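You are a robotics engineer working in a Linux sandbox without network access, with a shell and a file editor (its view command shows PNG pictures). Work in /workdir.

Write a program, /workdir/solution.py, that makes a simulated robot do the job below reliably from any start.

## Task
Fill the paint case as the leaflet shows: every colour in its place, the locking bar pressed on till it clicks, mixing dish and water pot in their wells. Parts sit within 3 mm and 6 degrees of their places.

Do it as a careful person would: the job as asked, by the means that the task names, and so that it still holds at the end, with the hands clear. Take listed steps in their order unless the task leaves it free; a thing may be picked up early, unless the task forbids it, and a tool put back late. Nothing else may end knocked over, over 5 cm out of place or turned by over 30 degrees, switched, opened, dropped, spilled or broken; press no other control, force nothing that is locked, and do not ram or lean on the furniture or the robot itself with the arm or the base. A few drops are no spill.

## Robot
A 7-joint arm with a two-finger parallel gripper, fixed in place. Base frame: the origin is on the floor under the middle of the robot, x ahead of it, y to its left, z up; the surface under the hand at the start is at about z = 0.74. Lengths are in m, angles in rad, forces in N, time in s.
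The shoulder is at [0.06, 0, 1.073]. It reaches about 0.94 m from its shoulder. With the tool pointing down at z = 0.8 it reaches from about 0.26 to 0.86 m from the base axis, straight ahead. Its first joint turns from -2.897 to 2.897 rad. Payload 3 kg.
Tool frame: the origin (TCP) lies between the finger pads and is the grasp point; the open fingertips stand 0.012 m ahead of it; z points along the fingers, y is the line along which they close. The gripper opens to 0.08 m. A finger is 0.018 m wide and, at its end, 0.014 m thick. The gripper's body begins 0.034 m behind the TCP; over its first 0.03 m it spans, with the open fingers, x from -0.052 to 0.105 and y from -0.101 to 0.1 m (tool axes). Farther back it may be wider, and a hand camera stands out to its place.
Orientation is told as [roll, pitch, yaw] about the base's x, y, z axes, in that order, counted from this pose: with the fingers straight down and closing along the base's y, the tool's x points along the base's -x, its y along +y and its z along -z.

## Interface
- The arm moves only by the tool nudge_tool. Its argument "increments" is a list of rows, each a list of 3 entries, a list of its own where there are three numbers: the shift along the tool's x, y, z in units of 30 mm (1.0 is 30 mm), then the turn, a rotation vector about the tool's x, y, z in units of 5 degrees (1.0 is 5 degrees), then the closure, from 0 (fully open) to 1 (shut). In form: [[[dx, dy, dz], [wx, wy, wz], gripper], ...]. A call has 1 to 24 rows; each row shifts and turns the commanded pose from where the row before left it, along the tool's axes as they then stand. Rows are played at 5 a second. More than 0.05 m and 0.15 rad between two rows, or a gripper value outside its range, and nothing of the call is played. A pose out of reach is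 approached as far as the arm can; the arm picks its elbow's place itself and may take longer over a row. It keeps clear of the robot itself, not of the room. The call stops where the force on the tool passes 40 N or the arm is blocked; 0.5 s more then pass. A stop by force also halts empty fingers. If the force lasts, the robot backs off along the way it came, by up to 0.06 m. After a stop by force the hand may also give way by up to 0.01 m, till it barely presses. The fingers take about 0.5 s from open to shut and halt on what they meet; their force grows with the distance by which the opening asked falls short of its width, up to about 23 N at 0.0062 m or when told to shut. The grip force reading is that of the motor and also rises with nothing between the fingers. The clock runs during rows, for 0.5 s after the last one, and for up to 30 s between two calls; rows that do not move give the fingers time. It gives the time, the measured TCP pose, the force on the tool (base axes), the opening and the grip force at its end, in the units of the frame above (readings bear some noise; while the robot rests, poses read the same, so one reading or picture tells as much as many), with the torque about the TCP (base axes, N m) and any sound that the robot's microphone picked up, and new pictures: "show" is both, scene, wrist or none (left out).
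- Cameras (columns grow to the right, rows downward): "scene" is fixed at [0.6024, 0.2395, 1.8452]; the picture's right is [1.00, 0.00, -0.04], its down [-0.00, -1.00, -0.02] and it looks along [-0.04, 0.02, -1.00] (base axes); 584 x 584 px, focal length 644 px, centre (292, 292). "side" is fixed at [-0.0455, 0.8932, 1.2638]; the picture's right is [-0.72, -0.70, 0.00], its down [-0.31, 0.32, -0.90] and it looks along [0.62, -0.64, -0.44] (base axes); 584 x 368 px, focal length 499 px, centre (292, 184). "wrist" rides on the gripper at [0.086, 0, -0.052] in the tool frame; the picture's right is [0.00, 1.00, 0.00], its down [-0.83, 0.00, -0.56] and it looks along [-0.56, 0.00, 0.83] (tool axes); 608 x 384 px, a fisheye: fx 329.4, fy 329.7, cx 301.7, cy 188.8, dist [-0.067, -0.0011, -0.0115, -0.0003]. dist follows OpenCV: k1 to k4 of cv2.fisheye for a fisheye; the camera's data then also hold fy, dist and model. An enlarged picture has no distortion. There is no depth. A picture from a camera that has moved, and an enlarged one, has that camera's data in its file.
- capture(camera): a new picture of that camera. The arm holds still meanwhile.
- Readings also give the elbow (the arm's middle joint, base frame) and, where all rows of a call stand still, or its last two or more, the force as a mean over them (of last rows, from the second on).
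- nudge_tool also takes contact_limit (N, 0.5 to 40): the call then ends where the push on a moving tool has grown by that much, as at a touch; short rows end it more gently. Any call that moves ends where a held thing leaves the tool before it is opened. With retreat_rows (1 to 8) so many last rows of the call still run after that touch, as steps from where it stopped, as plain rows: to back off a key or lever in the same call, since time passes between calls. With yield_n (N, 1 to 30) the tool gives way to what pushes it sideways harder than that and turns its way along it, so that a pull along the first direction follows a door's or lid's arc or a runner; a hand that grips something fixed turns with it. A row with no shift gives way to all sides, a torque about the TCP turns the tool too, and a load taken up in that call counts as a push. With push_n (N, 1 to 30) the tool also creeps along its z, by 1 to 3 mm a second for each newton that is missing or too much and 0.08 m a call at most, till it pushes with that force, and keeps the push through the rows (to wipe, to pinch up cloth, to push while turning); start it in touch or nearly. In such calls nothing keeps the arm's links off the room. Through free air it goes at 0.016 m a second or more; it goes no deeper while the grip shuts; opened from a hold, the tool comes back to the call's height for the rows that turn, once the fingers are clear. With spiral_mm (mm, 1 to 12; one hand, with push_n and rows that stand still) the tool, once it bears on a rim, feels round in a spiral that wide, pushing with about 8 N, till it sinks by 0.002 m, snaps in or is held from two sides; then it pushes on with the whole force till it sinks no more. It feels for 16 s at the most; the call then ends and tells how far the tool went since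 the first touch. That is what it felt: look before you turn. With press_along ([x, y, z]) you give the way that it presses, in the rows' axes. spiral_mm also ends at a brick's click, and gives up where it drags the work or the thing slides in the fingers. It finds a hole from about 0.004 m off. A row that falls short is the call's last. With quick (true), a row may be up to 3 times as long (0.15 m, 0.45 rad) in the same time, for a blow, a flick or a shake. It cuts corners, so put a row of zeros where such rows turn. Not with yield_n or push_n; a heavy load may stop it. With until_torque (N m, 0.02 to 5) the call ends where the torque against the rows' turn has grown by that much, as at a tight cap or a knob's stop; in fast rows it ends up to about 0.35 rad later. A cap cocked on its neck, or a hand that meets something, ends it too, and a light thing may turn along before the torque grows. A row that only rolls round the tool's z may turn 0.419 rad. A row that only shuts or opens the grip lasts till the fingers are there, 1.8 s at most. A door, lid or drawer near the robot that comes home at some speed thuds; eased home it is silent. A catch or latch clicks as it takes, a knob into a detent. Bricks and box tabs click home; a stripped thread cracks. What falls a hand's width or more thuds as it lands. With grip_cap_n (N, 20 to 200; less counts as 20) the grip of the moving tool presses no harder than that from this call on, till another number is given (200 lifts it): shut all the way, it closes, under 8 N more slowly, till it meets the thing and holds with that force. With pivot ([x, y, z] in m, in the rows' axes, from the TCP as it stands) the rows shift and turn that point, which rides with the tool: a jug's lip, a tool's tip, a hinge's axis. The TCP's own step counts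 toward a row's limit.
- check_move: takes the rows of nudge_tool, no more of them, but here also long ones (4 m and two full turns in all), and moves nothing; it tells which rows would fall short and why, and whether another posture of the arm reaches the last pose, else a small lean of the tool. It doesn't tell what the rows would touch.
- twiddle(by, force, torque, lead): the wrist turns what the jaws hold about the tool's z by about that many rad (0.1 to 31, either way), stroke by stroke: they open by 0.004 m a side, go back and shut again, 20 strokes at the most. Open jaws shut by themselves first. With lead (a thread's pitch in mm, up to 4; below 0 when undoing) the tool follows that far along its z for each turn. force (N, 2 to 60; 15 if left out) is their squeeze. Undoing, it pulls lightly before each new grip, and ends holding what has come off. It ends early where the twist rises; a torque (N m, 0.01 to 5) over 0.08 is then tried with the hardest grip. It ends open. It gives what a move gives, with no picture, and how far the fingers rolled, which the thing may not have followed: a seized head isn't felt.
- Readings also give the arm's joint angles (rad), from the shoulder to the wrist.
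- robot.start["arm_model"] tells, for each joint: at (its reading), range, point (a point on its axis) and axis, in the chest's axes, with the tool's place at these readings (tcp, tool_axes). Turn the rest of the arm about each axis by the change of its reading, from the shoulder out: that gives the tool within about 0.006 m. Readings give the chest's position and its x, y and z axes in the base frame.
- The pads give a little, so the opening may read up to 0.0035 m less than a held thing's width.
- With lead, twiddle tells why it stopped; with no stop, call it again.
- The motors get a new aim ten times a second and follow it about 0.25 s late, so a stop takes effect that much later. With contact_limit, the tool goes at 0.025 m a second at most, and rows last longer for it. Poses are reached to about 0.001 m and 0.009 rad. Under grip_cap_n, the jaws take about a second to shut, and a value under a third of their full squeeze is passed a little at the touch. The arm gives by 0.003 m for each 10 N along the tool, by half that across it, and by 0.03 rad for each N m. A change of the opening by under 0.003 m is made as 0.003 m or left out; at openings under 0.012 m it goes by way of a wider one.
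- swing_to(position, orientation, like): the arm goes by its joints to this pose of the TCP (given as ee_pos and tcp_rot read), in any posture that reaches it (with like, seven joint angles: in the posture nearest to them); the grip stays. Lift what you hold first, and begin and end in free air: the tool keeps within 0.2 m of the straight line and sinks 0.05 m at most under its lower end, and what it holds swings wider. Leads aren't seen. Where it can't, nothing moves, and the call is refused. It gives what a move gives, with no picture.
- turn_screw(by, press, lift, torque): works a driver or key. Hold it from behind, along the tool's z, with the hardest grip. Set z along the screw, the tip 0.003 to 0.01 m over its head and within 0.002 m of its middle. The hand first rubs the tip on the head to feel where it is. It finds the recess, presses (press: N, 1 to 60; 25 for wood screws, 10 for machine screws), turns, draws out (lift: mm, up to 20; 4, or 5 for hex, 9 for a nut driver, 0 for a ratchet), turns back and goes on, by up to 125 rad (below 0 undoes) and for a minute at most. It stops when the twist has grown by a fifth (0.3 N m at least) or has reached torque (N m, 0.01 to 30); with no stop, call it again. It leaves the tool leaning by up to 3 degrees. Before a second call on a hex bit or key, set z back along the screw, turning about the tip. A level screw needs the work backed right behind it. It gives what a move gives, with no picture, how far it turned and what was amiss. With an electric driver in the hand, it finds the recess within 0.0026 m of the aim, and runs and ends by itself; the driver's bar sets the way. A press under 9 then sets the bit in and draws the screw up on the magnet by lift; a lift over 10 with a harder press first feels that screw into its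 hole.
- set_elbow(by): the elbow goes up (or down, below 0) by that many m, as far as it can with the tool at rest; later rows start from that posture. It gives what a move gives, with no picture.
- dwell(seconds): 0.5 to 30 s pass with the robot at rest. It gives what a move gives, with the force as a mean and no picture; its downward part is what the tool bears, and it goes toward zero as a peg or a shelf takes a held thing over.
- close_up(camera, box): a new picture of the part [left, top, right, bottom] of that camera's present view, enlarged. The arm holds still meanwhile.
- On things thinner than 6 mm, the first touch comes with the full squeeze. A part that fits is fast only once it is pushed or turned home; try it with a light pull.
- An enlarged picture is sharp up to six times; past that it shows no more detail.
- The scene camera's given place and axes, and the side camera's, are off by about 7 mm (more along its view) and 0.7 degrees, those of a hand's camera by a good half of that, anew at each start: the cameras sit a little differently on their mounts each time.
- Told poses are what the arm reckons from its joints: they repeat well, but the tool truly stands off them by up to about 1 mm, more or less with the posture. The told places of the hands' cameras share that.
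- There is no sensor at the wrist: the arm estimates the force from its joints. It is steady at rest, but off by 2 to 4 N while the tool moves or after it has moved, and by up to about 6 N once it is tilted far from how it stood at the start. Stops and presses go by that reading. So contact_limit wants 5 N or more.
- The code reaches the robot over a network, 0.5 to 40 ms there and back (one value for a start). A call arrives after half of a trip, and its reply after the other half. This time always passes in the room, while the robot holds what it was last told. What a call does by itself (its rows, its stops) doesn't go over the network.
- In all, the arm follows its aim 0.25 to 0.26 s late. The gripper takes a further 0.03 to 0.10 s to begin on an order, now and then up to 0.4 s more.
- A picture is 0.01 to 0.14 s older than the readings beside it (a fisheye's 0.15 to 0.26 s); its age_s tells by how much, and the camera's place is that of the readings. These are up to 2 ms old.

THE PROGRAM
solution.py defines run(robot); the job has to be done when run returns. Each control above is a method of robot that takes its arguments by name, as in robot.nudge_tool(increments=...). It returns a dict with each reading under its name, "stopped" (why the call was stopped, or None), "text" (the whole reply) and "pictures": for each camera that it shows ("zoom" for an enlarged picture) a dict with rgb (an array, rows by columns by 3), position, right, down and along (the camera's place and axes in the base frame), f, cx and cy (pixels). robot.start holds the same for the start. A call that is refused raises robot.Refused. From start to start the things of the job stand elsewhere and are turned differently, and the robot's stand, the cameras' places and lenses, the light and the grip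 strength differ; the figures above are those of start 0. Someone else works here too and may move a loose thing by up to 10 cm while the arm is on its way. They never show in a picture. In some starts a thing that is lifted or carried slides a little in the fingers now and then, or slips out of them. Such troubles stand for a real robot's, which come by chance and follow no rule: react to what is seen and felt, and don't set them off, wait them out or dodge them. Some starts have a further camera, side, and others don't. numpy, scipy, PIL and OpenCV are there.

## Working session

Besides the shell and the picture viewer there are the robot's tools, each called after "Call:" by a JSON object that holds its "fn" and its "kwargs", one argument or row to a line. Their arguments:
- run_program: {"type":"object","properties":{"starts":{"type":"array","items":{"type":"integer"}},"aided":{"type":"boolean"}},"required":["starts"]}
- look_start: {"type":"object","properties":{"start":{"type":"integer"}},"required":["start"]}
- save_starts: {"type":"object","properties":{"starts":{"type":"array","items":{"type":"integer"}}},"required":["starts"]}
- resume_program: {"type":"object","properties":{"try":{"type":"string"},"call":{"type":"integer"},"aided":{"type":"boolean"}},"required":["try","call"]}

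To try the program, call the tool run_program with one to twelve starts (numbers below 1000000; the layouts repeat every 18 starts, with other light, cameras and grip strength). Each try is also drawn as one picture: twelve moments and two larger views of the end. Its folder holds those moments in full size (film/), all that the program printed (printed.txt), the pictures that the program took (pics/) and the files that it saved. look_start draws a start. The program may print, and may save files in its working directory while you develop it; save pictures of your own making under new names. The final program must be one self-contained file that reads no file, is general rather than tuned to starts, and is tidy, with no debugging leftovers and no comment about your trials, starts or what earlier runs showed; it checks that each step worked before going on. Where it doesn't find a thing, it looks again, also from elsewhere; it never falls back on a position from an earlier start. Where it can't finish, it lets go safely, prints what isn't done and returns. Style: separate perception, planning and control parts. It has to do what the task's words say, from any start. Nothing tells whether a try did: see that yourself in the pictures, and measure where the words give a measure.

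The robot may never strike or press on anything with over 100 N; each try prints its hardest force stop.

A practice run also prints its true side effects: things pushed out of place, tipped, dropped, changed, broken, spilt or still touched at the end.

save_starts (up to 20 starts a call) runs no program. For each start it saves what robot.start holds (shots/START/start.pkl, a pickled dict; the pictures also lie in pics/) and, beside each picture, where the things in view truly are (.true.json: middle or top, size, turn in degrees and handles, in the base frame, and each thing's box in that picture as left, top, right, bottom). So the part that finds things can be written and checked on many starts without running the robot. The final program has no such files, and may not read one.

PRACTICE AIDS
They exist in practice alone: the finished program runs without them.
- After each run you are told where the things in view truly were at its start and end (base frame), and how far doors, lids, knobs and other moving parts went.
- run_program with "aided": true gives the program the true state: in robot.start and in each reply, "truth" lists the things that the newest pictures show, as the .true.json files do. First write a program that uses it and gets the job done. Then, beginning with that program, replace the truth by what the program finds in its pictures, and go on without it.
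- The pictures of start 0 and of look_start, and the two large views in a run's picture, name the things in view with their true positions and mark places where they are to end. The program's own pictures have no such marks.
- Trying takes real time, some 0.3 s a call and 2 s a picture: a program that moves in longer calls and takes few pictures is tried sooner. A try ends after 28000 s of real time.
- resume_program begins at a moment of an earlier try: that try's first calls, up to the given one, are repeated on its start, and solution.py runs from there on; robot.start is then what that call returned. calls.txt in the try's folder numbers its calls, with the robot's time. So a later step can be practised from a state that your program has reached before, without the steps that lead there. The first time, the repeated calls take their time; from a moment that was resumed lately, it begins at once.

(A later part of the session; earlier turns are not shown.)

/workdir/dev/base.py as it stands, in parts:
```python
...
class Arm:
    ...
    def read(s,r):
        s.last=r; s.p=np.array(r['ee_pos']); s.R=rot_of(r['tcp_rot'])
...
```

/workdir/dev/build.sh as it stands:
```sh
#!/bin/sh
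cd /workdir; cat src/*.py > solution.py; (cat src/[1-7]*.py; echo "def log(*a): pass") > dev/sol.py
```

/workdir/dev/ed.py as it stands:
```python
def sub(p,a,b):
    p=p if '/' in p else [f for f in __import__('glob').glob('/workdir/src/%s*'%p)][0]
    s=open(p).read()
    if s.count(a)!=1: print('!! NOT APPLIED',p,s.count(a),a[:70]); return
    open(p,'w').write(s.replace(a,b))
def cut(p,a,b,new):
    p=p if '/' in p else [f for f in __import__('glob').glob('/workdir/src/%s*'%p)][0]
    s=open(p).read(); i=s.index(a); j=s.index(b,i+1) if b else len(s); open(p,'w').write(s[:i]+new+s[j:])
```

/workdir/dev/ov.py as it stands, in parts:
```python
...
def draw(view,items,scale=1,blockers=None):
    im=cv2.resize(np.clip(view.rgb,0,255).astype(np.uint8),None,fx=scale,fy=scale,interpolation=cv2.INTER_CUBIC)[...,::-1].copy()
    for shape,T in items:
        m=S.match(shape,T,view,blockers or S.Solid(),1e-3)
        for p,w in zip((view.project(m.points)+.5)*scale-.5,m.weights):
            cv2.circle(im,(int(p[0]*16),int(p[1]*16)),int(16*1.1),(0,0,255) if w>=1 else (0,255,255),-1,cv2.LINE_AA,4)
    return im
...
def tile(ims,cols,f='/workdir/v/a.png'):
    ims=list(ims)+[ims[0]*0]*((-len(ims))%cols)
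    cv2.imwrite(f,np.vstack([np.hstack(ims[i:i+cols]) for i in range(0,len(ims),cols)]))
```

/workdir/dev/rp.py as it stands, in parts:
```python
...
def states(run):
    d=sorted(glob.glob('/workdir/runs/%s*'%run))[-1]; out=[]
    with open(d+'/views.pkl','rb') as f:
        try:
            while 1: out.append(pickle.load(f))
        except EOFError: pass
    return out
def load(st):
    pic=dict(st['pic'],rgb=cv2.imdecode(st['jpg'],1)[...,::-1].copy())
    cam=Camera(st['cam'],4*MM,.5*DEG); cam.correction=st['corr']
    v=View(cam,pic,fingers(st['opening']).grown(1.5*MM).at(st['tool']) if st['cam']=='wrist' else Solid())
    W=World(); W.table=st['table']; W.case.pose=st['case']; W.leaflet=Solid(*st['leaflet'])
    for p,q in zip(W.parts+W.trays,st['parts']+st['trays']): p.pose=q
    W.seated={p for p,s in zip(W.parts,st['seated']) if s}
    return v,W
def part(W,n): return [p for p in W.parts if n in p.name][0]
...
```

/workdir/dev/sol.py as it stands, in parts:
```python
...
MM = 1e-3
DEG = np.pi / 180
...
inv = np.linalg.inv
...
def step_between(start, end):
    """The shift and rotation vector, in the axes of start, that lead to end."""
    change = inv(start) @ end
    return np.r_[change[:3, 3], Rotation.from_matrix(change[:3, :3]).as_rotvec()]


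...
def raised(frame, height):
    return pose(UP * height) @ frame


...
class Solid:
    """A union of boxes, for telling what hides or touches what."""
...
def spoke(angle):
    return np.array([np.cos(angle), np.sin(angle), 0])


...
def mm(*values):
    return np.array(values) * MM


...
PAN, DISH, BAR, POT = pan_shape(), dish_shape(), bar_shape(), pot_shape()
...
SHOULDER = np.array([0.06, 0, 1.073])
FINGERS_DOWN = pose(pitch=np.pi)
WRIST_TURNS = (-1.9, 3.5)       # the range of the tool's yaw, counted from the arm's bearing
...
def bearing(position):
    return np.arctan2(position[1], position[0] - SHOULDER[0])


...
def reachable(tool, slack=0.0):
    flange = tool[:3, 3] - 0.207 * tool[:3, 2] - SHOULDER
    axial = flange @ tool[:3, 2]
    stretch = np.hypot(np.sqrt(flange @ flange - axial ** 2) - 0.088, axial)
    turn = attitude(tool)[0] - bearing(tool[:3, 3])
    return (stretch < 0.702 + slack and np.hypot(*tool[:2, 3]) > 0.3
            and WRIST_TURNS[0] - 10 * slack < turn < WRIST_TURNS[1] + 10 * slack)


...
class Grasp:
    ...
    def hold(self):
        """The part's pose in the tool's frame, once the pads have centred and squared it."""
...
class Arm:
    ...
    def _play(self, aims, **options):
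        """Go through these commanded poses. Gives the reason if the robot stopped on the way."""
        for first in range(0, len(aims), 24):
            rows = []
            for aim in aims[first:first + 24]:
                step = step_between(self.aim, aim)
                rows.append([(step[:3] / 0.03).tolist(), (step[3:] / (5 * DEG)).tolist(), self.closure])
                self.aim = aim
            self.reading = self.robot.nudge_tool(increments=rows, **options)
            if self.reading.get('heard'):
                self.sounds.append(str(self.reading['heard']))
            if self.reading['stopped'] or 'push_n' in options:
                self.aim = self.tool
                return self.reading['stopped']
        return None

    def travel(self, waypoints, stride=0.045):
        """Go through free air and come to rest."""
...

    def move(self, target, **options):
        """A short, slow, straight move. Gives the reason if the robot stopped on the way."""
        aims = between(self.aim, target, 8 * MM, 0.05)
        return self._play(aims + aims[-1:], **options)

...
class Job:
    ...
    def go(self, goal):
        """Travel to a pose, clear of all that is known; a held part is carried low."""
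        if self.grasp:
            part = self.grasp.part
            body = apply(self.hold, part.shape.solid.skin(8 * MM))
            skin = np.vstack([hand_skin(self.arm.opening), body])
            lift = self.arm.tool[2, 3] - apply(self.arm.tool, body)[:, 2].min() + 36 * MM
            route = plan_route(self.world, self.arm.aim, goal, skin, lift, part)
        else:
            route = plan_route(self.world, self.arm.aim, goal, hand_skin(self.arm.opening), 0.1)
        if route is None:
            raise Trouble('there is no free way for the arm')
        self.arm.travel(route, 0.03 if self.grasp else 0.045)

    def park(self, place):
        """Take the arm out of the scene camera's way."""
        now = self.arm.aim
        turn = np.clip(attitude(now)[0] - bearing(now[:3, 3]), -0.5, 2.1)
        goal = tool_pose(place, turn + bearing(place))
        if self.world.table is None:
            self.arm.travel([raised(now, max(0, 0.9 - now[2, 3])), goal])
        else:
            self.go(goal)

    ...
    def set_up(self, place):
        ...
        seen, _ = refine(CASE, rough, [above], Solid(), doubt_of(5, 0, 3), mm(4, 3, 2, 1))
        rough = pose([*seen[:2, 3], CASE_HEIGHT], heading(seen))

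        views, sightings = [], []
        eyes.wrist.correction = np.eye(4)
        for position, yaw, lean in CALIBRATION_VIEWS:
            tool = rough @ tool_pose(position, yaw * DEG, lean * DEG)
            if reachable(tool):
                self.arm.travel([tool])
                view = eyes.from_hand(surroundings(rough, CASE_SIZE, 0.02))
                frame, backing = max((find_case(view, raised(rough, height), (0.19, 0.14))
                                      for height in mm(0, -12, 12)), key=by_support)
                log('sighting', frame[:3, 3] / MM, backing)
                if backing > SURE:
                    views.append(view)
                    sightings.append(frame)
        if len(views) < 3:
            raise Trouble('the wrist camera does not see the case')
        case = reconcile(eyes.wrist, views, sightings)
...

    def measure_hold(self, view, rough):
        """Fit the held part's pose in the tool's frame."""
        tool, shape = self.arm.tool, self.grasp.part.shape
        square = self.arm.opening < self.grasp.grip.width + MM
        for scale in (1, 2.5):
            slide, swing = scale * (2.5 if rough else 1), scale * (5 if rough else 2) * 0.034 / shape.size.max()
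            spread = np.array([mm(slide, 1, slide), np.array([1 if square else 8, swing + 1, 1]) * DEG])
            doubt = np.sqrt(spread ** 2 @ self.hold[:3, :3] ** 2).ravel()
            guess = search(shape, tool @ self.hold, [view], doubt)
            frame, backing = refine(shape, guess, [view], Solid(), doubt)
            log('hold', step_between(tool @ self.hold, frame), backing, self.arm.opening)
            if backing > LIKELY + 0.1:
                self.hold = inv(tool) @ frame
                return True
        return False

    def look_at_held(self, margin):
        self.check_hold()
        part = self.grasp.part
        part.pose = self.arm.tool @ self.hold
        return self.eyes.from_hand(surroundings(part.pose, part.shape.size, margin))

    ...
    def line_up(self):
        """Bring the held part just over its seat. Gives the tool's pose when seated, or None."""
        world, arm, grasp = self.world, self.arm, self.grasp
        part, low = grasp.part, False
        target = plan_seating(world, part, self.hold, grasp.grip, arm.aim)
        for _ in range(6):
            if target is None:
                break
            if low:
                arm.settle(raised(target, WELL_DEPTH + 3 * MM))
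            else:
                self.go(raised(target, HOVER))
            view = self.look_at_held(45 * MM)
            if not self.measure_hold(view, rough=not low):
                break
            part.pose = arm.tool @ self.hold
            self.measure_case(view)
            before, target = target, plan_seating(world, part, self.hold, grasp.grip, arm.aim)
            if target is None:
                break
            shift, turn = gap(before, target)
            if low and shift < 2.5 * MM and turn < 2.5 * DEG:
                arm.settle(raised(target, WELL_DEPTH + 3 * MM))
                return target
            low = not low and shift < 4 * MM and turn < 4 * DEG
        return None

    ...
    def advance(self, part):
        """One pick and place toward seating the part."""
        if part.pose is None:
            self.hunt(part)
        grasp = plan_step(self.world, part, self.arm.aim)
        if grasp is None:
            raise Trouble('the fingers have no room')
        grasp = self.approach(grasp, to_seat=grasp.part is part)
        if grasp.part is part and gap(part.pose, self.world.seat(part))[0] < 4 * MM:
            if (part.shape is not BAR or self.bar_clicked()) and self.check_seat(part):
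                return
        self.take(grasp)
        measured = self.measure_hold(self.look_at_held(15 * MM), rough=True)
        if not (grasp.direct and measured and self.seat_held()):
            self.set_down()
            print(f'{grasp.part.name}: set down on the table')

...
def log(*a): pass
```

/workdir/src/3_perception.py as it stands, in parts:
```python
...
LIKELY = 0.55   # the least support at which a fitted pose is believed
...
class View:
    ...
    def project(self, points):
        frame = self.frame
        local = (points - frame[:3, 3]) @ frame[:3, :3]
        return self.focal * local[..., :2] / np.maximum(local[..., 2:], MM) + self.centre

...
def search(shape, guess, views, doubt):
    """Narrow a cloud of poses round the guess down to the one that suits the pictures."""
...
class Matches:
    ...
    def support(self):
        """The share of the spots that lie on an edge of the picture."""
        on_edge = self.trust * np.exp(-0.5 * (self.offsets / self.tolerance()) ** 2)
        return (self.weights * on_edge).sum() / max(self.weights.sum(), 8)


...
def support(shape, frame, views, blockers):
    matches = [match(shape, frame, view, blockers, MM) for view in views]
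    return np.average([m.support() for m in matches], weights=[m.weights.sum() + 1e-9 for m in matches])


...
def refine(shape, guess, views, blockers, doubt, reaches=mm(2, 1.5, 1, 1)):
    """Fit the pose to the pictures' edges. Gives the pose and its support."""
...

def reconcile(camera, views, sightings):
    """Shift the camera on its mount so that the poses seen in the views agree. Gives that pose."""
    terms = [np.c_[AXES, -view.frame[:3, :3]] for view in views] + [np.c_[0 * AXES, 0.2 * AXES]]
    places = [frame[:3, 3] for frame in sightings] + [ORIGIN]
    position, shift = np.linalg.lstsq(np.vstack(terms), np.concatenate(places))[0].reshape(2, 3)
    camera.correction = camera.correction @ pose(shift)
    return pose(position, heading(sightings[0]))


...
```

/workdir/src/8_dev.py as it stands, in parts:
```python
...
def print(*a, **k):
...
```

```bash
cd /workdir; grep -B1 '^==' runs/013_start5/log.txt | grep go | cut -c1-130 | head -16; grep -m1 -B3 -A8 SHORT runs/013_start5/log.txt | cut -c1-330; echo ---; sed -n '/== black/,$p' runs/013_start4/log.txt | grep -v '  go' | head -26 | cut -c1-120
```

```text
      go [-1.1 -0.8 2.7 | -0.4 0.0 -0.1] [-33.9  -0.    0.4] [0.19, -0.94, -0.65, 2.78, -0.54, 1.23, 0.55]
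      go [-3.0 -0.7 -4.2 | 0.0 0.2 -0.2] [48.4  0.2  0. ] [0.15, -0.91, -0.59, 2.77, -0.49, 1.23, -0.92]
      go [-0.8 -0.2 2.2 | -0.1 0.2 -0.2] [-57.5   0.2   0.1] [0.1, -0.88, -0.57, 2.78, -0.46, 1.2, 0.9]
      go [-0.5 1.7 -0.1 | 0.2 -0.0 -0.1] [-57.6  -0.   -0.2] [0.26, -0.97, -0.7, 2.76, -0.58, 1.28, 1.02]
      go [-0.6 0.4 1.0 | 0.2 0.2 -0.0] [-57.7   0.2  -0.2] [0.24, -0.96, -0.69, 2.77, -0.57, 1.27, 1.0]
      go [-0.5 2.3 -0.9 | 0.4 0.1 0.1] [58.6  0.1 -0.4] [0.19, -0.96, -0.64, 2.78, -0.55, 1.25, -1.05]
      go [-0.0 -1.9 0.3 | -0.1 -0.1 -0.4] [62.5 -0.1  0.1] [0.02, -0.84, -0.5, 2.78, -0.39, 1.17, -1.26]
      go [-0.7 -0.1 2.4 | -0.3 0.2 -0.3] [-35.3   0.2   0.3] [0.12, -0.89, -0.59, 2.78, -0.48, 1.2, 0.52]
      go [-1.1 -0.3 1.3 | -0.2 -0.1 -0.3] [-57.4  -0.1   0.2] [-0.05, -0.83, -0.44, 2.8, -0.35, 1.15, 0.79]
      go [0.9 0.7 -0.7 | 0.1 -0.1 -0.0] [-57.7  -0.1  -0.1] [0.44, -1.12, -0.82, 2.74, -0.74, 1.41, 1.16]
      go [0.4 -0.7 0.3 | -0.2 -0.1 0.1] [-57.8  -0.1   0.2] [0.52, -1.21, -0.88, 2.74, -0.81, 1.48, 1.22]
      go [0.1 -0.3 0.0 | -0.0 -0.1 -0.0] [-57.7  -0.1   0. ] [0.54, -1.22, -0.88, 2.73, -0.82, 1.49, 1.23]
      go [0.8 0.7 1.6 | 0.0 -0.4 0.0] [57.4 -0.4 -0. ] [0.7, -1.44, -0.96, 2.71, -0.95, 1.68, -0.64]
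      go [-1.1 2.1 -0.6 | 0.2 0.1 -0.3] [-57.4   0.1  -0.2] [2.0, 0.9, -2.55, 2.77, 0.48, 1.22, 0.08]
      go [0.2 -0.5 1.0 | 0.0 0.4 -0.0] [-57.7   0.4   0. ] [1.59, 1.22, -2.26, 2.73, 0.81, 1.49, -0.23]
      go [0.0 0.1 -0.1 | -0.1 0.0 -0.3] [-57.4   0.    0.1] [1.58, 1.23, -2.25, 2.73, 0.83, 1.5, -0.25]
      go [-1.1 2.1 -0.6 | 0.2 0.1 -0.3] [-57.4   0.1  -0.2] [2.0, 0.9, -2.55, 2.77, 0.48, 1.22, 0.08]
== black pan 518.7 []
      go [373.5 -264.1 -129.1 | 0.4 -0.1 77.0] [-19.1  -0.3  -0.2] [2.26, 1.7, -2.04, 2.89, 1.14, 1.8, -0.32]
SHORT ['stopped', 'text', 'clock', 'ee_pos', 'tcp_rot', 'wrist_force', 'moment', 'gripper_width', 'gripper_force', 'joint angles', 'elbow', 'out of reach, approached as far as the arm can', "joints allow a turn about the tool's z of", 'chest position', 'chest axes', 'pictures'] clock: 524.0
ee_pos: [0.3219, 0.0754, 0.9865]
tcp_rot: [-0.004, -0.005, -0.333]
wrist_force: [-0.7, -0.7, -0.7]
moment: [0.03, 0.02, -0.08]
gripper_width: 0.038
gripper_force: 0.0
joint angles: [2.255, 1.696, -2.039, 2.889, 1.141, 1.801, -0.321]
elbow: [-0.0841, 0.293, 1.07]
---
== black pan 489 []
  pic 137
look [0.2 -0.1 -0.0 | 0.0 0.0 0.7] 0.9129 0
  pic 138
look [-0.0 0.2 -0.0 | 0.0 0.0 -0.1] 0.9444 1.479e-06
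took [0.1 0.3 -0.5 | 0.0 -0.0 0.3] 0.025 [30. -0.  0.] True
  pic 139
hold [0.7 -0.0 -0.4 | -0.6 -0.4 0.0] 0.9787 0.025
  pic 140
hold [0.8 0.8 0.1 | 0.1 0.3 0.0] 0.9947 0.025
case [-0.1 -0.3 0.1 | 0.0 0.0 0.0] 0.8368
  pic 141
hold [-0.8 -0.2 -1.8 | 0.3 -10.1 0.5] 0.9183 0.025
case [-0.1 0.3 -0.0 | 0.0 0.0 0.0] 0.8851
  pic 142
hold [0.8 0.4 2.6 | 0.2 3.9 0.3] 0.8594 0.025
case [0.2 -0.3 -0.2 | 0.0 0.0 -0.0] 0.893
  pic 143
hold [-1.3 0.1 -2.7 | 0.4 -7.0 0.6] 0.8102 0.025
case [-0.1 0.4 0.0 | 0.0 -0.0 0.0] 0.9234
  pic 144
hold [1.7 -0.1 1.6 | 0.2 12.7 -0.1] 0.9932 0.025
case [0.1 -0.2 0.2 | 0.0 0.0 -0.0] 0.8568
  pic 145
hold [0.0 0.0 0.1 | 0.3 0.4 0.5] 0.987 0.025
case [-0.1 0.1 0.2 | 0.0 -0.0 0.0] 0.852
```

```bash
cd /workdir && grep -m1 -A16 SHORT runs/013_start5/log.txt | tail -8 | cut -c1-300; cat > /tmp/a.py <<'EOF'
import sys; sys.path.insert(0,'/workdir/dev')
from rp import *
S=states('013_start4'); ims=[]
for n,m in ((140,141),(141,141),(141,142)):
    v,W=load(S[n]); f=S[n]['tool']@S[m]['hold']
    im=ov.draw(v,[(PAN,f)],1,Solid()); c=v.project(f[:3,3]).astype(int); h=int(v.focal*.25)
    im=im[max(0,c[1]-h):c[1]+h,max(0,c[0]-h):c[0]+h]; ims.append(cv2.resize((255*(im/255)**.6).astype(np.uint8),(480,480)))
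ov.tile(ims,3)
EOF
python /tmp/a.py
```

```text
out of reach, approached as far as the arm can: row 6 (row 6: the arm would meet the robot's body; short by 0.03 m and 0.087 rad)
joints allow a turn about the tool's z of: [2.269, 0.0]
chest position: [-0.0001, -0.0001, 1.0729]
chest axes: [[1.0, 0.0, 0.0], [0.0, 1.0, 0.0], [0.0, 0.0, 1.0]]
>> black pan: the arm did not arrive (it fell short)
      go [0.8 0.7 -0.1 | 0.1 -0.0 0.0] [-19.1  -0.3  -0.3] [2.24, 1.62, -2.18, 2.83, 1.0, 1.79, -0.31]
      go [0.2 -0.5 1.0 | 0.0 0.4 -0.0] [-57.7   0.4   0. ] [1.59, 1.22, -2.26, 2.73, 0.81, 1.49, -0.23]
== black pan 528.6 []
```

View /workdir/v/a.png

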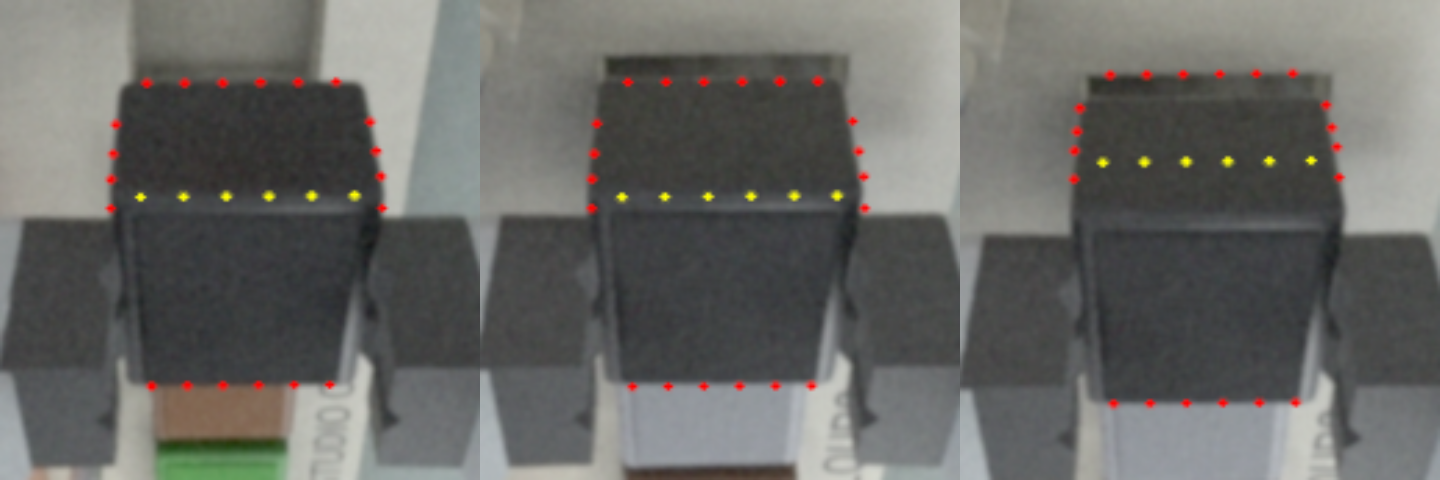

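```bash
cd /workdir && cat > /tmp/e1.py <<'EOF'
import sys; sys.path.insert(0,'/workdir/dev')
from ed import *
sub('6','''            if self.reading['stopped'] or 'push_n' in options:
                self.aim = self.tool
                return self.reading['stopped']
''','''            stopped = self.reading['stopped'] or ('out of reach' in self.reading['text'] and 'out of reach')
            if stopped or 'push_n' in options:
                self.aim = self.tool
                return stopped
''')
sub('6','''    def move(self, target''','''    def raise_elbow(self):
        """Over many moves the elbow tends to swing out; bring it back over the arm."""
        flange = self.tool[:3, 3] - FLANGE * self.tool[:3, 2]
        if abs((self.reading['elbow'] - SHOULDER) @ spoke(bearing(flange) + np.pi / 2)) > 0.04:
            with suppress(self.robot.Refused):
                self.reading = self.robot.set_elbow(by=0.3)
                self.aim = self.tool
                log('      elbow', self.reading['joint angles'], self.reading['text'][-200:] if self.reading['stopped'] else '')

    def move(self, target''')
sub('5',"flange = tool[:3, 3] - 0.207 * tool[:3, 2] - SHOULDER","flange = tool[:3, 3] - FLANGE * tool[:3, 2] - SHOULDER")
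sub('5',"FINGERS_DOWN = pose","FLANGE = 0.207                  # from the wrist to the TCP, along the tool\nFINGERS_DOWN = pose")
sub('7','''        self.arm.travel(route, 0.03 if self.grasp else 0.045)
''','''        self.arm.travel(route, 0.03 if self.grasp else 0.045)
        self.arm.raise_elbow()
''')
sub('7','''            self.arm.travel([raised(now, max(0, 0.9 - now[2, 3])), goal])
''','''            self.arm.travel([raised(now, max(0, 0.9 - now[2, 3])), goal])
            self.arm.raise_elbow()
''')
sub('7','''                self.arm.travel([tool])
''','''                self.arm.travel([tool])
                self.arm.raise_elbow()
''')
cut('7',"    def measure_hold","    def look_at_held",'''    def measure_hold(self, view):
        """Fit the held part's pose in the tool's frame. Gives whether it was seen."""
        tool = self.arm.tool
        square = self.arm.opening < self.grasp.grip.width + MM
        frame, backing = fit_held(self.grasp.part.shape, tool, self.hold, view, square)
        log('hold', step_between(tool @ self.hold, frame), backing, self.arm.opening)
        if backing > LIKELY:
            self.hold = inv(tool) @ frame
        return backing > LIKELY

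''')
sub('7',"self.measure_hold(view, rough=not low)","self.measure_hold(view)")
sub('7',"self.look_at_held(15 * MM), rough=True)","self.look_at_held(15 * MM))")
sub('3',"def reconcile(camera",'''def fit_held(shape, tool, hold, view, square):
    """Fit a held part, which may have slid or swung between the pads. Gives pose and support.

    Edges behind the part can mislead, so a slide is believed only if it fits clearly better.
    """
    fits = []
    for slide, handicap in ((0.7, 0), (2.5, 0.15), (6, 0.2)):
        swing = 1 + 2 * slide * PAN.size[0] / shape.size.max()
        in_tool = np.array([mm(slide, 1, slide), np.array([1 if square else 8, swing, 1]) * DEG])
        doubt = np.sqrt(in_tool ** 2 @ hold[:3, :3] ** 2).ravel()
        guess = search(shape, tool @ hold, [view], doubt) if handicap else tool @ hold
        frame, backing = refine(shape, guess, [view], Solid(), doubt, mm(1.3, 1, 1, 1))
        fits.append((frame, backing - handicap))
    return max(fits, key=by_support)


def reconcile(camera''')
EOF
python /tmp/e1.py; dev/build.sh; cat > /tmp/a.py <<'EOF'
import sys; sys.path.insert(0,'/workdir/dev')
from rp import *
u=np.r_[[1e3]*3,[1/DEG]*3]
for run in ['013_start4','012_start1','012_start3']:
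    S=states(run); hold=None; out=[]
    for n,s in enumerate(S):
        if not s['held']: hold=None; continue
        if hold is None: hold=s['hold']; first=True
        v,W=load(s); p=part(W,s['held']); f,b=fit_held(p.shape,s['tool'],hold,v,True)
        d=step_between(s['tool']@hold,f)*u; hold=inv(s['tool'])@f
        if b<.8 or np.abs(d[:3]).max()>2 or np.abs(d[3:]).max()>3: print(run,n,s['held'],'first' if first else '',d,'%.2f'%b)
        first=False
EOF
python /tmp/a.py | head -50
```

```text
013_start4 91 teal pan first [0.2 1.1 1.2 4.9 1.4 2.6] 0.86
012_start1 125 brown pan  [-0.2 -0.3 -0.4 -0.  -5.4 -0.3] 0.92
012_start1 126 brown pan  [ 0.7  0.1  0.4 -0.1  5.5  0.3] 0.83
012_start1 159 grey pan first [ 0.1  0.6  0.2  3.3  0.2 -1.7] 0.86
012_start1 173 black pan  [ 0.5  0.1  0.4  0.2 -3.1 -0.1] 0.99
012_start1 201 black pan  [ 0.1  0.1  0.3 -0.1 -3.1 -0.1] 0.99
012_start1 214 black pan  [-0.1 -0.2 -0.6 -0.  -4.   0. ] 0.91
012_start1 215 black pan  [ 0.4 -0.2  0.6  0.1  3.8  0.1] 0.98
012_start1 238 black pan  [ 0.4  0.1  0.5  0.2 -3.2 -0.2] 0.99
012_start1 254 black pan  [ 0.  -0.1  0.3  0.1 -3.1  0.2] 0.99
012_start1 255 black pan  [-0.2 -0.1 -0.3 -0.   3.  -0. ] 0.99
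012_start3 14 white pan  [ 0.1 -0.4 -0.1  0.   0.2  0. ] 0.76
012_start3 140 grey pan first [ 0.4  0.3  0.7  3.   0.2 -1.6] 0.84
012_start3 207 water pot first [-0.5  0.7  2.   0.2  0.2  0.2] 0.93
```

```bash
cd /workdir; cat > dev/sum.py <<'EOF'
import sys,glob,re
for d in sorted(glob.glob('/workdir/runs/%s*'%sys.argv[1]),key=lambda d:int(d.split('start')[1])):
    L=open(d+'/log.txt').read().split('\n')
    print(d.split('/')[-1],'cycles',sum(l.startswith('==') for l in L),'spirals',sum(l.startswith('SPIRAL') for l in L),'elbow',sum('  elbow' in l for l in L),'calib',[l.split()[1] for l in L if l.startswith('calib')],[l for l in L if l.startswith('>>')][-1][:70])
EOF
python dev/sum.py 013
```

```text
013_start4 cycles 23 spirals 2 elbow 0 calib ['0.9099'] >> Not done: black pan, locking bar, mixing dish, water pot
013_start5 cycles 23 spirals 5 elbow 0 calib ['0.9158'] >> Not done: black pan, locking bar, mixing dish, water pot
```

Call:
{"fn": "run_program", "kwargs": {
  "starts": [0,4,5,6,8,9]
}}

```text
start 0: the program ran to its end; ended at 758 s after 632 calls; force stops 0; side effects: none; picture: runs/014_start0/film.png
truly, at the start (base frame, m): paint case middle [0.62, 0.27, 0.755], turned -90.0 degrees; white paint pan middle [0.622, 0.067, 0.754], turned -164.0 degrees; yellow paint pan middle [0.482, 0.539, 0.753], turned 12.0 degrees; orange paint pan middle [0.505, -0.026, 0.754], turned 146.0 degrees; red paint pan middle [0.564, 0.531, 0.754], turned -137.0 degrees; pink paint pan middle [0.571, 0.585, 0.754], turned 161.0 degrees; purple paint pan middle [0.525, -0.08, 0.754], turned -96.0 degrees; blue paint pan middle [0.535, 0.075, 0.754], turned 27.0 degrees; teal paint pan middle [0.615, -0.11, 0.754], turned -100.0 degrees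; green paint pan middle [0.665, 0.48, 0.754], turned -82.0 degrees; brown paint pan middle [0.57, -0.028, 0.754], turned 152.0 degrees; grey paint pan middle [0.64, 0.559, 0.754], turned -93.0 degrees; black paint pan middle [0.577, 0.476, 0.754], turned 13.0 degrees; mixing dish middle [0.695, -0.01, 0.754], turned -87.0 degrees; water pot middle [0.74, 0.51, 0.771], turned -90.0 degrees; locking bar middle [0.63, 0.635, 0.757], turned 0.0 degrees
truly, at the end (base frame, m): paint case middle [0.616, 0.27, 0.755], turned -89.0 degrees; white paint pan middle [0.604, 0.37, 0.754], turned -89.0 degrees; yellow paint pan middle [0.605, 0.33, 0.754], turned 91.0 degrees; orange paint pan middle [0.605, 0.29, 0.754], turned -89.0 degrees; red paint pan middle [0.606, 0.25, 0.754], turned -89.0 degrees; pink paint pan middle [0.607, 0.21, 0.754], turned -89.0 degrees; purple paint pan middle [0.607, 0.17, 0.754], turned -88.0 degrees; blue paint pan middle [0.554, 0.37, 0.754], turned 90.0 degrees; teal paint pan middle [0.554, 0.329, 0.754], turned -89.0 degrees; green paint pan middle [0.555, 0.289, 0.754], turned -89.0 degrees; brown paint pan middle [0.556, 0.249, 0.754], turned -89.0 degrees; grey paint pan middle [0.556, 0.209, 0.754], turned -88.0 degrees; black paint pan middle [0.557, 0.169, 0.754], turned 91.0 degrees; mixing dish middle [0.668, 0.317, 0.754], turned -89.0 degrees; water pot middle [0.67, 0.18, 0.771], turned -116.0 degrees; locking bar middle [0.58, 0.27, 0.773], turned -89.0 degrees
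yellow pan: set down on the table
pink pan: it is not where it was
blue pan: the case is not where it was
locking bar: set down on the table
water pot: the case is not where it was
The case is filled and the bar has clicked.

start 4: the program ran to its end; ended at 639 s after 552 calls; force stops 0; side effects: none; picture: runs/014_start4/film.png
truly, at the start (base frame, m): paint case middle [0.67, 0.17, 0.755], turned -90.0 degrees; white paint pan middle [0.624, -0.005, 0.754], turned -164.0 degrees; yellow paint pan middle [0.542, 0.386, 0.754], turned 32.0 degrees; orange paint pan middle [0.575, -0.11, 0.754], turned -99.0 degrees; red paint pan middle [0.589, 0.452, 0.754], turned 74.0 degrees; pink paint pan middle [0.639, 0.432, 0.754], turned -82.0 degrees; purple paint pan middle [0.575, -0.18, 0.754], turned -96.0 degrees; blue paint pan middle [0.575, -0.04, 0.754], turned -98.0 degrees; teal paint pan middle [0.671, -0.229, 0.753], turned 10.0 degrees; green paint pan middle [0.715, 0.38, 0.754], turned -82.0 degrees; brown paint pan middle [0.645, -0.11, 0.754], turned -92.0 degrees; grey paint pan middle [0.687, 0.45, 0.754], turned -78.0 degrees; black paint pan middle [0.647, 0.362, 0.754], turned 30.0 degrees; mixing dish middle [0.745, -0.11, 0.754], turned -87.0 degrees; water pot middle [0.79, 0.41, 0.771], turned -90.0 degrees; locking bar middle [0.68, 0.535, 0.757], turned 0.0 degrees
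truly, at the end (base frame, m): paint case middle [0.667, 0.168, 0.755], turned -90.0 degrees; white paint pan middle [0.657, 0.268, 0.754], turned -90.0 degrees; yellow paint pan middle [0.656, 0.228, 0.754], turned 90.0 degrees; orange paint pan middle [0.657, 0.188, 0.754], turned -90.0 degrees; red paint pan middle [0.656, 0.148, 0.754], turned 90.0 degrees; pink paint pan middle [0.656, 0.108, 0.754], turned -90.0 degrees; purple paint pan middle [0.656, 0.068, 0.754], turned -90.0 degrees; blue paint pan middle [0.607, 0.268, 0.754], turned -90.0 degrees; teal paint pan middle [0.607, 0.228, 0.754], turned 90.0 degrees; green paint pan middle [0.607, 0.188, 0.754], turned -90.0 degrees; brown paint pan middle [0.606, 0.148, 0.754], turned -90.0 degrees; grey paint pan middle [0.607, 0.108, 0.754], turned -90.0 degrees; black paint pan middle [0.606, 0.068, 0.754], turned 90.0 degrees; mixing dish middle [0.721, 0.214, 0.754], turned -90.0 degrees; water pot middle [0.721, 0.078, 0.771], turned -93.0 degrees; locking bar middle [0.631, 0.168, 0.773], turned -90.0 degrees
teal pan: set down on the table
The case is filled and the bar has clicked.

start 5: the program ran to its end; ended at 708 s after 602 calls; force stops 0; side effects: none; picture: runs/014_start5/film.png
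truly, at the start (base frame, m): paint case middle [0.522, 0.478, 0.755], turned -48.0 degrees; white paint pan middle [0.614, 0.301, 0.754], turned 49.0 degrees; yellow paint pan middle [0.31, 0.595, 0.754], turned 11.0 degrees; orange paint pan middle [0.615, 0.207, 0.753], turned 33.0 degrees; red paint pan middle [0.25, 0.611, 0.754], turned -60.0 degrees; pink paint pan middle [0.308, 0.675, 0.754], turned -51.0 degrees; purple paint pan middle [0.772, 0.276, 0.754], turned 137.0 degrees; blue paint pan middle [0.578, 0.255, 0.754], turned 38.0 degrees; teal paint pan middle [0.68, 0.231, 0.754], turned -85.0 degrees; green paint pan middle [0.414, 0.668, 0.754], turned -37.0 degrees; brown paint pan middle [0.786, 0.198, 0.754], turned -138.0 degrees; grey paint pan middle [0.378, 0.624, 0.754], turned -172.0 degrees; black paint pan middle [0.297, 0.532, 0.754], turned -123.0 degrees; mixing dish middle [0.781, 0.343, 0.754], turned -42.0 degrees; water pot middle [0.445, 0.742, 0.771], turned -45.0 degrees; locking bar middle [0.279, 0.753, 0.757], turned 45.0 degrees
truly, at the end (base frame, m): paint case middle [0.522, 0.478, 0.755], turned -48.0 degrees; white paint pan middle [0.446, 0.545, 0.754], turned 132.0 degrees; yellow paint pan middle [0.473, 0.516, 0.754], turned -48.0 degrees; orange paint pan middle [0.5, 0.486, 0.754], turned -48.0 degrees; red paint pan middle [0.527, 0.456, 0.754], turned -48.0 degrees; pink paint pan middle [0.555, 0.427, 0.754], turned -48.0 degrees; purple paint pan middle [0.581, 0.397, 0.754], turned 132.0 degrees; blue paint pan middle [0.41, 0.512, 0.754], turned -48.0 degrees; teal paint pan middle [0.436, 0.482, 0.754], turned -48.0 degrees; green paint pan middle [0.463, 0.452, 0.754], turned -48.0 degrees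; brown paint pan middle [0.49, 0.422, 0.754], turned -48.0 degrees; grey paint pan middle [0.517, 0.393, 0.754], turned 132.0 degrees; black paint pan middle [0.544, 0.363, 0.754], turned -48.0 degrees; mixing dish middle [0.531, 0.547, 0.754], turned -48.0 degrees; water pot middle [0.622, 0.447, 0.771], turned -48.0 degrees; locking bar middle [0.495, 0.454, 0.773], turned 132.0 degrees
white pan: it is not where it was
orange pan: set down on the table
purple pan: set down on the table
The case is filled and the bar has clicked.

start 6: the program ran to its end; ended at 927 s after 762 calls; force stops 0; side effects: none; picture: runs/014_start6/film.png
truly, at the start (base frame, m): paint case middle [0.601, 0.417, 0.755], turned -45.0 degrees; white paint pan middle [0.75, 0.256, 0.754], turned 76.0 degrees; yellow paint pan middle [0.36, 0.456, 0.752], turned 136.0 degrees; orange paint pan middle [0.749, 0.12, 0.754], turned -57.0 degrees; red paint pan middle [0.427, 0.489, 0.754], turned 156.0 degrees; pink paint pan middle [0.378, 0.604, 0.754], turned -51.0 degrees; purple paint pan middle [0.796, 0.096, 0.754], turned -42.0 degrees; blue paint pan middle [0.683, 0.224, 0.754], turned 171.0 degrees; teal paint pan middle [0.859, 0.171, 0.754], turned 143.0 degrees; green paint pan middle [0.484, 0.597, 0.754], turned -37.0 degrees; brown paint pan middle [0.805, 0.223, 0.754], turned -125.0 degrees; grey paint pan middle [0.375, 0.527, 0.754], turned -72.0 degrees; black paint pan middle [0.435, 0.548, 0.754], turned -43.0 degrees; mixing dish middle [0.856, 0.266, 0.754], turned -43.0 degrees; water pot middle [0.516, 0.672, 0.771], turned -45.0 degrees; locking bar middle [0.35, 0.682, 0.757], turned 45.0 degrees
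truly, at the end (base frame, m): paint case middle [0.601, 0.417, 0.755], turned -45.0 degrees; white paint pan middle [0.523, 0.48, 0.754], turned 136.0 degrees; yellow paint pan middle [0.551, 0.452, 0.754], turned -46.0 degrees; orange paint pan middle [0.579, 0.424, 0.754], turned -45.0 degrees; red paint pan middle [0.607, 0.395, 0.754], turned 135.0 degrees; pink paint pan middle [0.636, 0.367, 0.754], turned -45.0 degrees; purple paint pan middle [0.664, 0.339, 0.754], turned -45.0 degrees; blue paint pan middle [0.487, 0.445, 0.754], turned 136.0 degrees; teal paint pan middle [0.516, 0.416, 0.754], turned 135.0 degrees; green paint pan middle [0.544, 0.388, 0.754], turned -45.0 degrees; brown paint pan middle [0.573, 0.359, 0.754], turned -45.0 degrees; grey paint pan middle [0.6, 0.331, 0.754], turned -45.0 degrees; black paint pan middle [0.629, 0.303, 0.754], turned -45.0 degrees; mixing dish middle [0.607, 0.486, 0.754], turned -45.0 degrees; water pot middle [0.703, 0.391, 0.771], turned -41.0 degrees; locking bar middle [0.576, 0.392, 0.773], turned 135.0 degrees
yellow pan: set down on the table
blue pan: the arm did not arrive (stopped in row 4: the held thing left the tool; the commanded pose is now the measured one)
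last check: it is not where it was
white pan: the fingers have no room
white pan: the fingers have no room
white pan: the fingers have no room
white pan: the fingers have no room
white pan: the fingers have no room
white pan: it is not where it was
white pan: the fingers have no room
white pan: it is not where it was
white pan: the fingers have no room
Not done: white pan

start 8: the program ran to its end; ended at 713 s after 598 calls; force stops 0; side effects: none; picture: runs/014_start8/film.png
truly, at the start (base frame, m): paint case middle [0.46, 0.559, 0.755], turned -45.0 degrees; white paint pan middle [0.561, 0.342, 0.754], turned 68.0 degrees; yellow paint pan middle [0.255, 0.651, 0.754], turned -76.0 degrees; orange paint pan middle [0.612, 0.395, 0.754], turned -167.0 degrees; red paint pan middle [0.187, 0.697, 0.754], turned -46.0 degrees; pink paint pan middle [0.237, 0.746, 0.754], turned -51.0 degrees; purple paint pan middle [0.682, 0.249, 0.754], turned -30.0 degrees; blue paint pan middle [0.52, 0.301, 0.753], turned 93.0 degrees; teal paint pan middle [0.668, 0.37, 0.754], turned -139.0 degrees; green paint pan middle [0.356, 0.69, 0.754], turned -133.0 degrees; brown paint pan middle [0.629, 0.325, 0.754], turned -54.0 degrees; grey paint pan middle [0.286, 0.795, 0.754], turned -51.0 degrees; black paint pan middle [0.293, 0.689, 0.754], turned -43.0 degrees; mixing dish middle [0.711, 0.414, 0.754], turned -42.0 degrees; water pot middle [0.375, 0.813, 0.771], turned -45.0 degrees; locking bar middle [0.209, 0.824, 0.757], turned 45.0 degrees
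truly, at the end (base frame, m): paint case middle [0.46, 0.558, 0.755], turned -45.0 degrees; white paint pan middle [0.381, 0.621, 0.754], turned 135.0 degrees; yellow paint pan middle [0.41, 0.593, 0.754], turned -45.0 degrees; orange paint pan middle [0.437, 0.565, 0.754], turned 135.0 degrees; red paint pan middle [0.466, 0.536, 0.754], turned -45.0 degrees; pink paint pan middle [0.495, 0.509, 0.754], turned -45.0 degrees; purple paint pan middle [0.522, 0.48, 0.754], turned -45.0 degrees; blue paint pan middle [0.345, 0.586, 0.754], turned 135.0 degrees; teal paint pan middle [0.374, 0.558, 0.754], turned 135.0 degrees; green paint pan middle [0.403, 0.53, 0.754], turned -44.0 degrees; brown paint pan middle [0.431, 0.501, 0.754], turned -45.0 degrees; grey paint pan middle [0.459, 0.473, 0.754], turned -45.0 degrees; black paint pan middle [0.487, 0.444, 0.754], turned -45.0 degrees; mixing dish middle [0.466, 0.627, 0.754], turned -46.0 degrees; water pot middle [0.347, 0.446, 0.765], turned -47.0 degrees; locking bar middle [0.434, 0.533, 0.773], turned -45.0 degrees
blue pan: it does not sit in its place
grey pan: set down on the table
water pot: set down on the table
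water pot: the arm did not arrive (out of reach)
water pot: the arm did not arrive (out of reach)
water pot: the arm did not arrive (out of reach)
water pot: the arm did not arrive (out of reach)
water pot: the arm did not arrive (out of reach)
water pot: the arm did not arrive (out of reach)
water pot: the arm did not arrive (out of reach)
water pot: the arm did not arrive (out of reach)
water pot: the arm did not arrive (out of reach)
Not done: water pot

start 9: the program ran to its end; ended at 663 s after 570 calls; force stops 0; side effects: none; picture: runs/014_start9/film.png
truly, at the start (base frame, m): paint case middle [0.599, 0.406, 0.755], turned -46.0 degrees; white paint pan middle [0.732, 0.251, 0.754], turned -46.0 degrees; yellow paint pan middle [0.375, 0.635, 0.754], turned 81.0 degrees; orange paint pan middle [0.709, 0.122, 0.754], turned 83.0 degrees; red paint pan middle [0.358, 0.511, 0.754], turned -99.0 degrees; pink paint pan middle [0.409, 0.6, 0.754], turned 35.0 degrees; purple paint pan middle [0.781, 0.103, 0.754], turned -51.0 degrees; blue paint pan middle [0.682, 0.202, 0.754], turned -53.0 degrees; teal paint pan middle [0.875, 0.139, 0.754], turned -68.0 degrees; green paint pan middle [0.484, 0.598, 0.754], turned -37.0 degrees; brown paint pan middle [0.803, 0.209, 0.754], turned 29.0 degrees; grey paint pan middle [0.428, 0.654, 0.754], turned -51.0 degrees; black paint pan middle [0.435, 0.548, 0.754], turned -43.0 degrees; mixing dish middle [0.852, 0.272, 0.754], turned -42.0 degrees; water pot middle [0.516, 0.672, 0.771], turned -45.0 degrees; locking bar middle [0.35, 0.682, 0.757], turned 45.0 degrees
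truly, at the end (base frame, m): paint case middle [0.599, 0.406, 0.755], turned -46.0 degrees; white paint pan middle [0.521, 0.471, 0.754], turned -46.0 degrees; yellow paint pan middle [0.549, 0.441, 0.754], turned 134.0 degrees; orange paint pan middle [0.576, 0.413, 0.754], turned 134.0 degrees; red paint pan middle [0.605, 0.384, 0.754], turned -46.0 degrees; pink paint pan middle [0.632, 0.355, 0.754], turned -46.0 degrees; purple paint pan middle [0.66, 0.327, 0.754], turned -46.0 degrees; blue paint pan middle [0.485, 0.435, 0.754], turned -46.0 degrees; teal paint pan middle [0.513, 0.407, 0.754], turned -46.0 degrees; green paint pan middle [0.541, 0.378, 0.754], turned -47.0 degrees; brown paint pan middle [0.568, 0.349, 0.754], turned -46.0 degrees; grey paint pan middle [0.596, 0.321, 0.754], turned -46.0 degrees; black paint pan middle [0.624, 0.292, 0.754], turned -46.0 degrees; mixing dish middle [0.605, 0.475, 0.754], turned -46.0 degrees; water pot middle [0.7, 0.378, 0.771], turned -51.0 degrees; locking bar middle [0.573, 0.381, 0.773], turned 134.0 degrees
teal pan: set down on the table
The case is filled and the bar has clicked.
```

```bash
cd /workdir; python dev/sum.py 014; sed -n '/== water/,$p' runs/014_start8/log.txt | grep -v -E '^(ee_pos|tcp_rot|wrist_|moment|gripper|joint|elbow|chest)' | head -42 | cut -c1-170
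```

```text
014_start0 cycles 20 spirals 3 elbow 39 calib ['0.9591'] >> The case is filled and the bar has clicked.
014_start4 cycles 16 spirals 2 elbow 24 calib ['0.9418'] >> The case is filled and the bar has clicked.
014_start5 cycles 18 spirals 3 elbow 41 calib ['0.9447'] >> The case is filled and the bar has clicked.
014_start6 cycles 27 spirals 0 elbow 66 calib ['0.9258'] >> Not done: white pan
014_start8 cycles 17 spirals 2 elbow 44 calib ['0.9386'] >> Not done: water pot
014_start9 cycles 16 spirals 2 elbow 39 calib ['0.8151'] >> The case is filled and the bar has clicked.
== water pot 665.6 []
      go [0.2 -0.9 -2.0 | 0.0 0.1 0.1] [ 2.33e+02  3.51e+01 -1.00e-01] [0.89, 1.17, 0.56, 1.02, -1.09, 0.6, -2.29]
      elbow [1.061, 1.094, 0.239, 1.054, -0.721, 0.485, -2.403] 
  pic 168
look [-0.3 -2.1 0.0 | -0.0 -0.0 3.5] 0.9273 1.207e-06
      go [0.8 0.8 -0.2 | 0.2 0.0 -0.1] [ 2.367e+02  3.500e+01 -1.000e-01] [1.05, 1.2, 0.25, 1.0, -0.74, 0.42, -2.46]
      elbow [1.182, 1.175, 0.03, 1.035, -0.401, 0.356, -2.611] 
  pic 169
look [-0.2 -0.2 -0.0 | -0.0 0.0 3.6] 0.8669 1.479e-06
took [-0.0 0.1 -0.6 | 0.2 0.2 0.1] 0.0471 [240.2  35.    0. ] False
  pic 170
hold [-0.2 -0.7 -0.1 | 0.3 -0.1 0.3] 0.9565 0.0471
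      go [-0.7 -0.2 0.5 | 0.2 0.2 -0.1] [239.5  35.5  -0.5] [1.24, 0.53, -0.32, 2.56, -0.35, -0.58, -2.82]
      go [0.0 -0.2 -0.1 | -0.0 -0.0 -0.0] [239.   35.   -0.7] [0.88, 0.42, 0.1, 2.6, -0.03, -0.49, -3.19]
>> water pot: set down on the table
      go [-418.1 -19.3 148.5 | 22.7 17.1 -103.0] [196.1  24.7  -0.3] [2.79, 0.47, -1.63, 2.85, 1.25, 0.14, -3.43]
SHORT ['stopped', 'text', 'clock', 'ee_pos', 'tcp_rot', 'wrist_force', 'moment', 'gripper_width', 'gripper_force', 'joint angles', 'elbow', 'out of reach, approached as f
out of reach, approached as far as the arm can: row 9 (row 9: the arm would meet the robot's body; short by 0.026 m and 0.105 rad)
>> water pot: the arm did not arrive (out of reach)
      go [-16.8 -0.1 36.2 | 0.0 -0.0 -0.1] [196.2  24.7  -0.3] [2.8, 0.47, -1.63, 2.85, 1.25, 0.14, -3.43]
SHORT ['stopped', 'text', 'clock', 'ee_pos', 'tcp_rot', 'wrist_force', 'moment', 'gripper_width', 'gripper_force', 'joint angles', 'elbow', 'out of reach, approached as f
out of reach, approached as far as the arm can: row 1 (row 1: the arm would meet the robot's body; short by 0.01 m and 0.0 rad)
      go [-418.3 -19.2 148.4 | 22.8 17.1 -103.2] [196.2  24.7  -0.3] [2.8, 0.47, -1.63, 2.85, 1.25, 0.14, -3.43]
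SHORT ['stopped', 'text', 'clock', 'ee_pos', 'tcp_rot', 'wrist_force', 'moment', 'gripper_width', 'gripper_force', 'joint angles', 'elbow', 'out of reach, approached as f
out of reach, approached as far as the arm can: row 1 (row 1: the arm would meet the robot's body; short by 0.026 m and 0.105 rad)
>> water pot: the arm did not arrive (out of reach)
      go [-16.7 0.2 36.3 | 0.0 -0.0 0.0] [196.2  24.7  -0.3] [2.8, 0.47, -1.63, 2.85, 1.25, 0.14, -3.43]
SHORT ['stopped', 'text', 'clock', 'ee_pos', 'tcp_rot', 'wrist_force', 'moment', 'gripper_width', 'gripper_force', 'joint angles', 'elbow', 'out of reach, approached as f
out of reach, approached as far as the arm can: row 1 (row 1: the arm would meet the robot's body; short by 0.01 m and 0.0 rad)
      go [-418.3 -19.2 148.4 | 22.8 17.1 -103.2] [196.2  24.7  -0.3] [2.8, 0.47, -1.63, 2.85, 1.25, 0.14, -3.43]
SHORT ['stopped', 'text', 'clock', 'ee_pos', 'tcp_rot', 'wrist_force', 'moment', 'gripper_width', 'gripper_force', 'joint angles', 'elbow', 'out of reach, approached as f
out of reach, approached as far as the arm can: row 1 (row 1: the arm would meet the robot's body; short by 0.026 m and 0.105 rad)
>> water pot: the arm did not arrive (out of reach)
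      go [-16.7 0.2 36.3 | 0.0 -0.0 0.0] [196.2  24.7  -0.3] [2.8, 0.47, -1.63, 2.85, 1.25, 0.14, -3.43]
SHORT ['stopped', 'text', 'clock', 'ee_pos', 'tcp_rot', 'wrist_force', 'moment', 'gripper_width', 'gripper_force', 'joint angles', 'elbow', 'out of reach, approached as f
out of reach, approached as far as the arm can: row 1 (row 1: the arm would meet the robot's body; short by 0.01 m and 0.0 rad)
      go [-418.3 -19.2 148.4 | 22.8 17.1 -103.2] [196.2  24.7  -0.3] [2.8, 0.47, -1.63, 2.85, 1.25, 0.14, -3.43]
SHORT ['stopped', 'text', 'clock', 'ee_pos', 'tcp_rot', 'wrist_force', 'moment', 'gripper_width', 'gripper_force', 'joint angles', 'elbow', 'out of reach, approached as f
out of reach, approached as far as the arm can: row 1 (row 1: the arm would meet the robot's body; short by 0.026 m and 0.105 rad)
>> water pot: the arm did not arrive (out of reach)
      go [-16.7 0.2 36.3 | 0.0 -0.0 0.0] [196.2  24.7  -0.3] [2.8, 0.47, -1.63, 2.85, 1.25, 0.14, -3.43]
SHORT ['stopped', 'text', 'clock', 'ee_pos', 'tcp_rot', 'wrist_force', 'moment', 'gripper_width', 'gripper_force', 'joint angles', 'elbow', 'out of reach, approached as f
```

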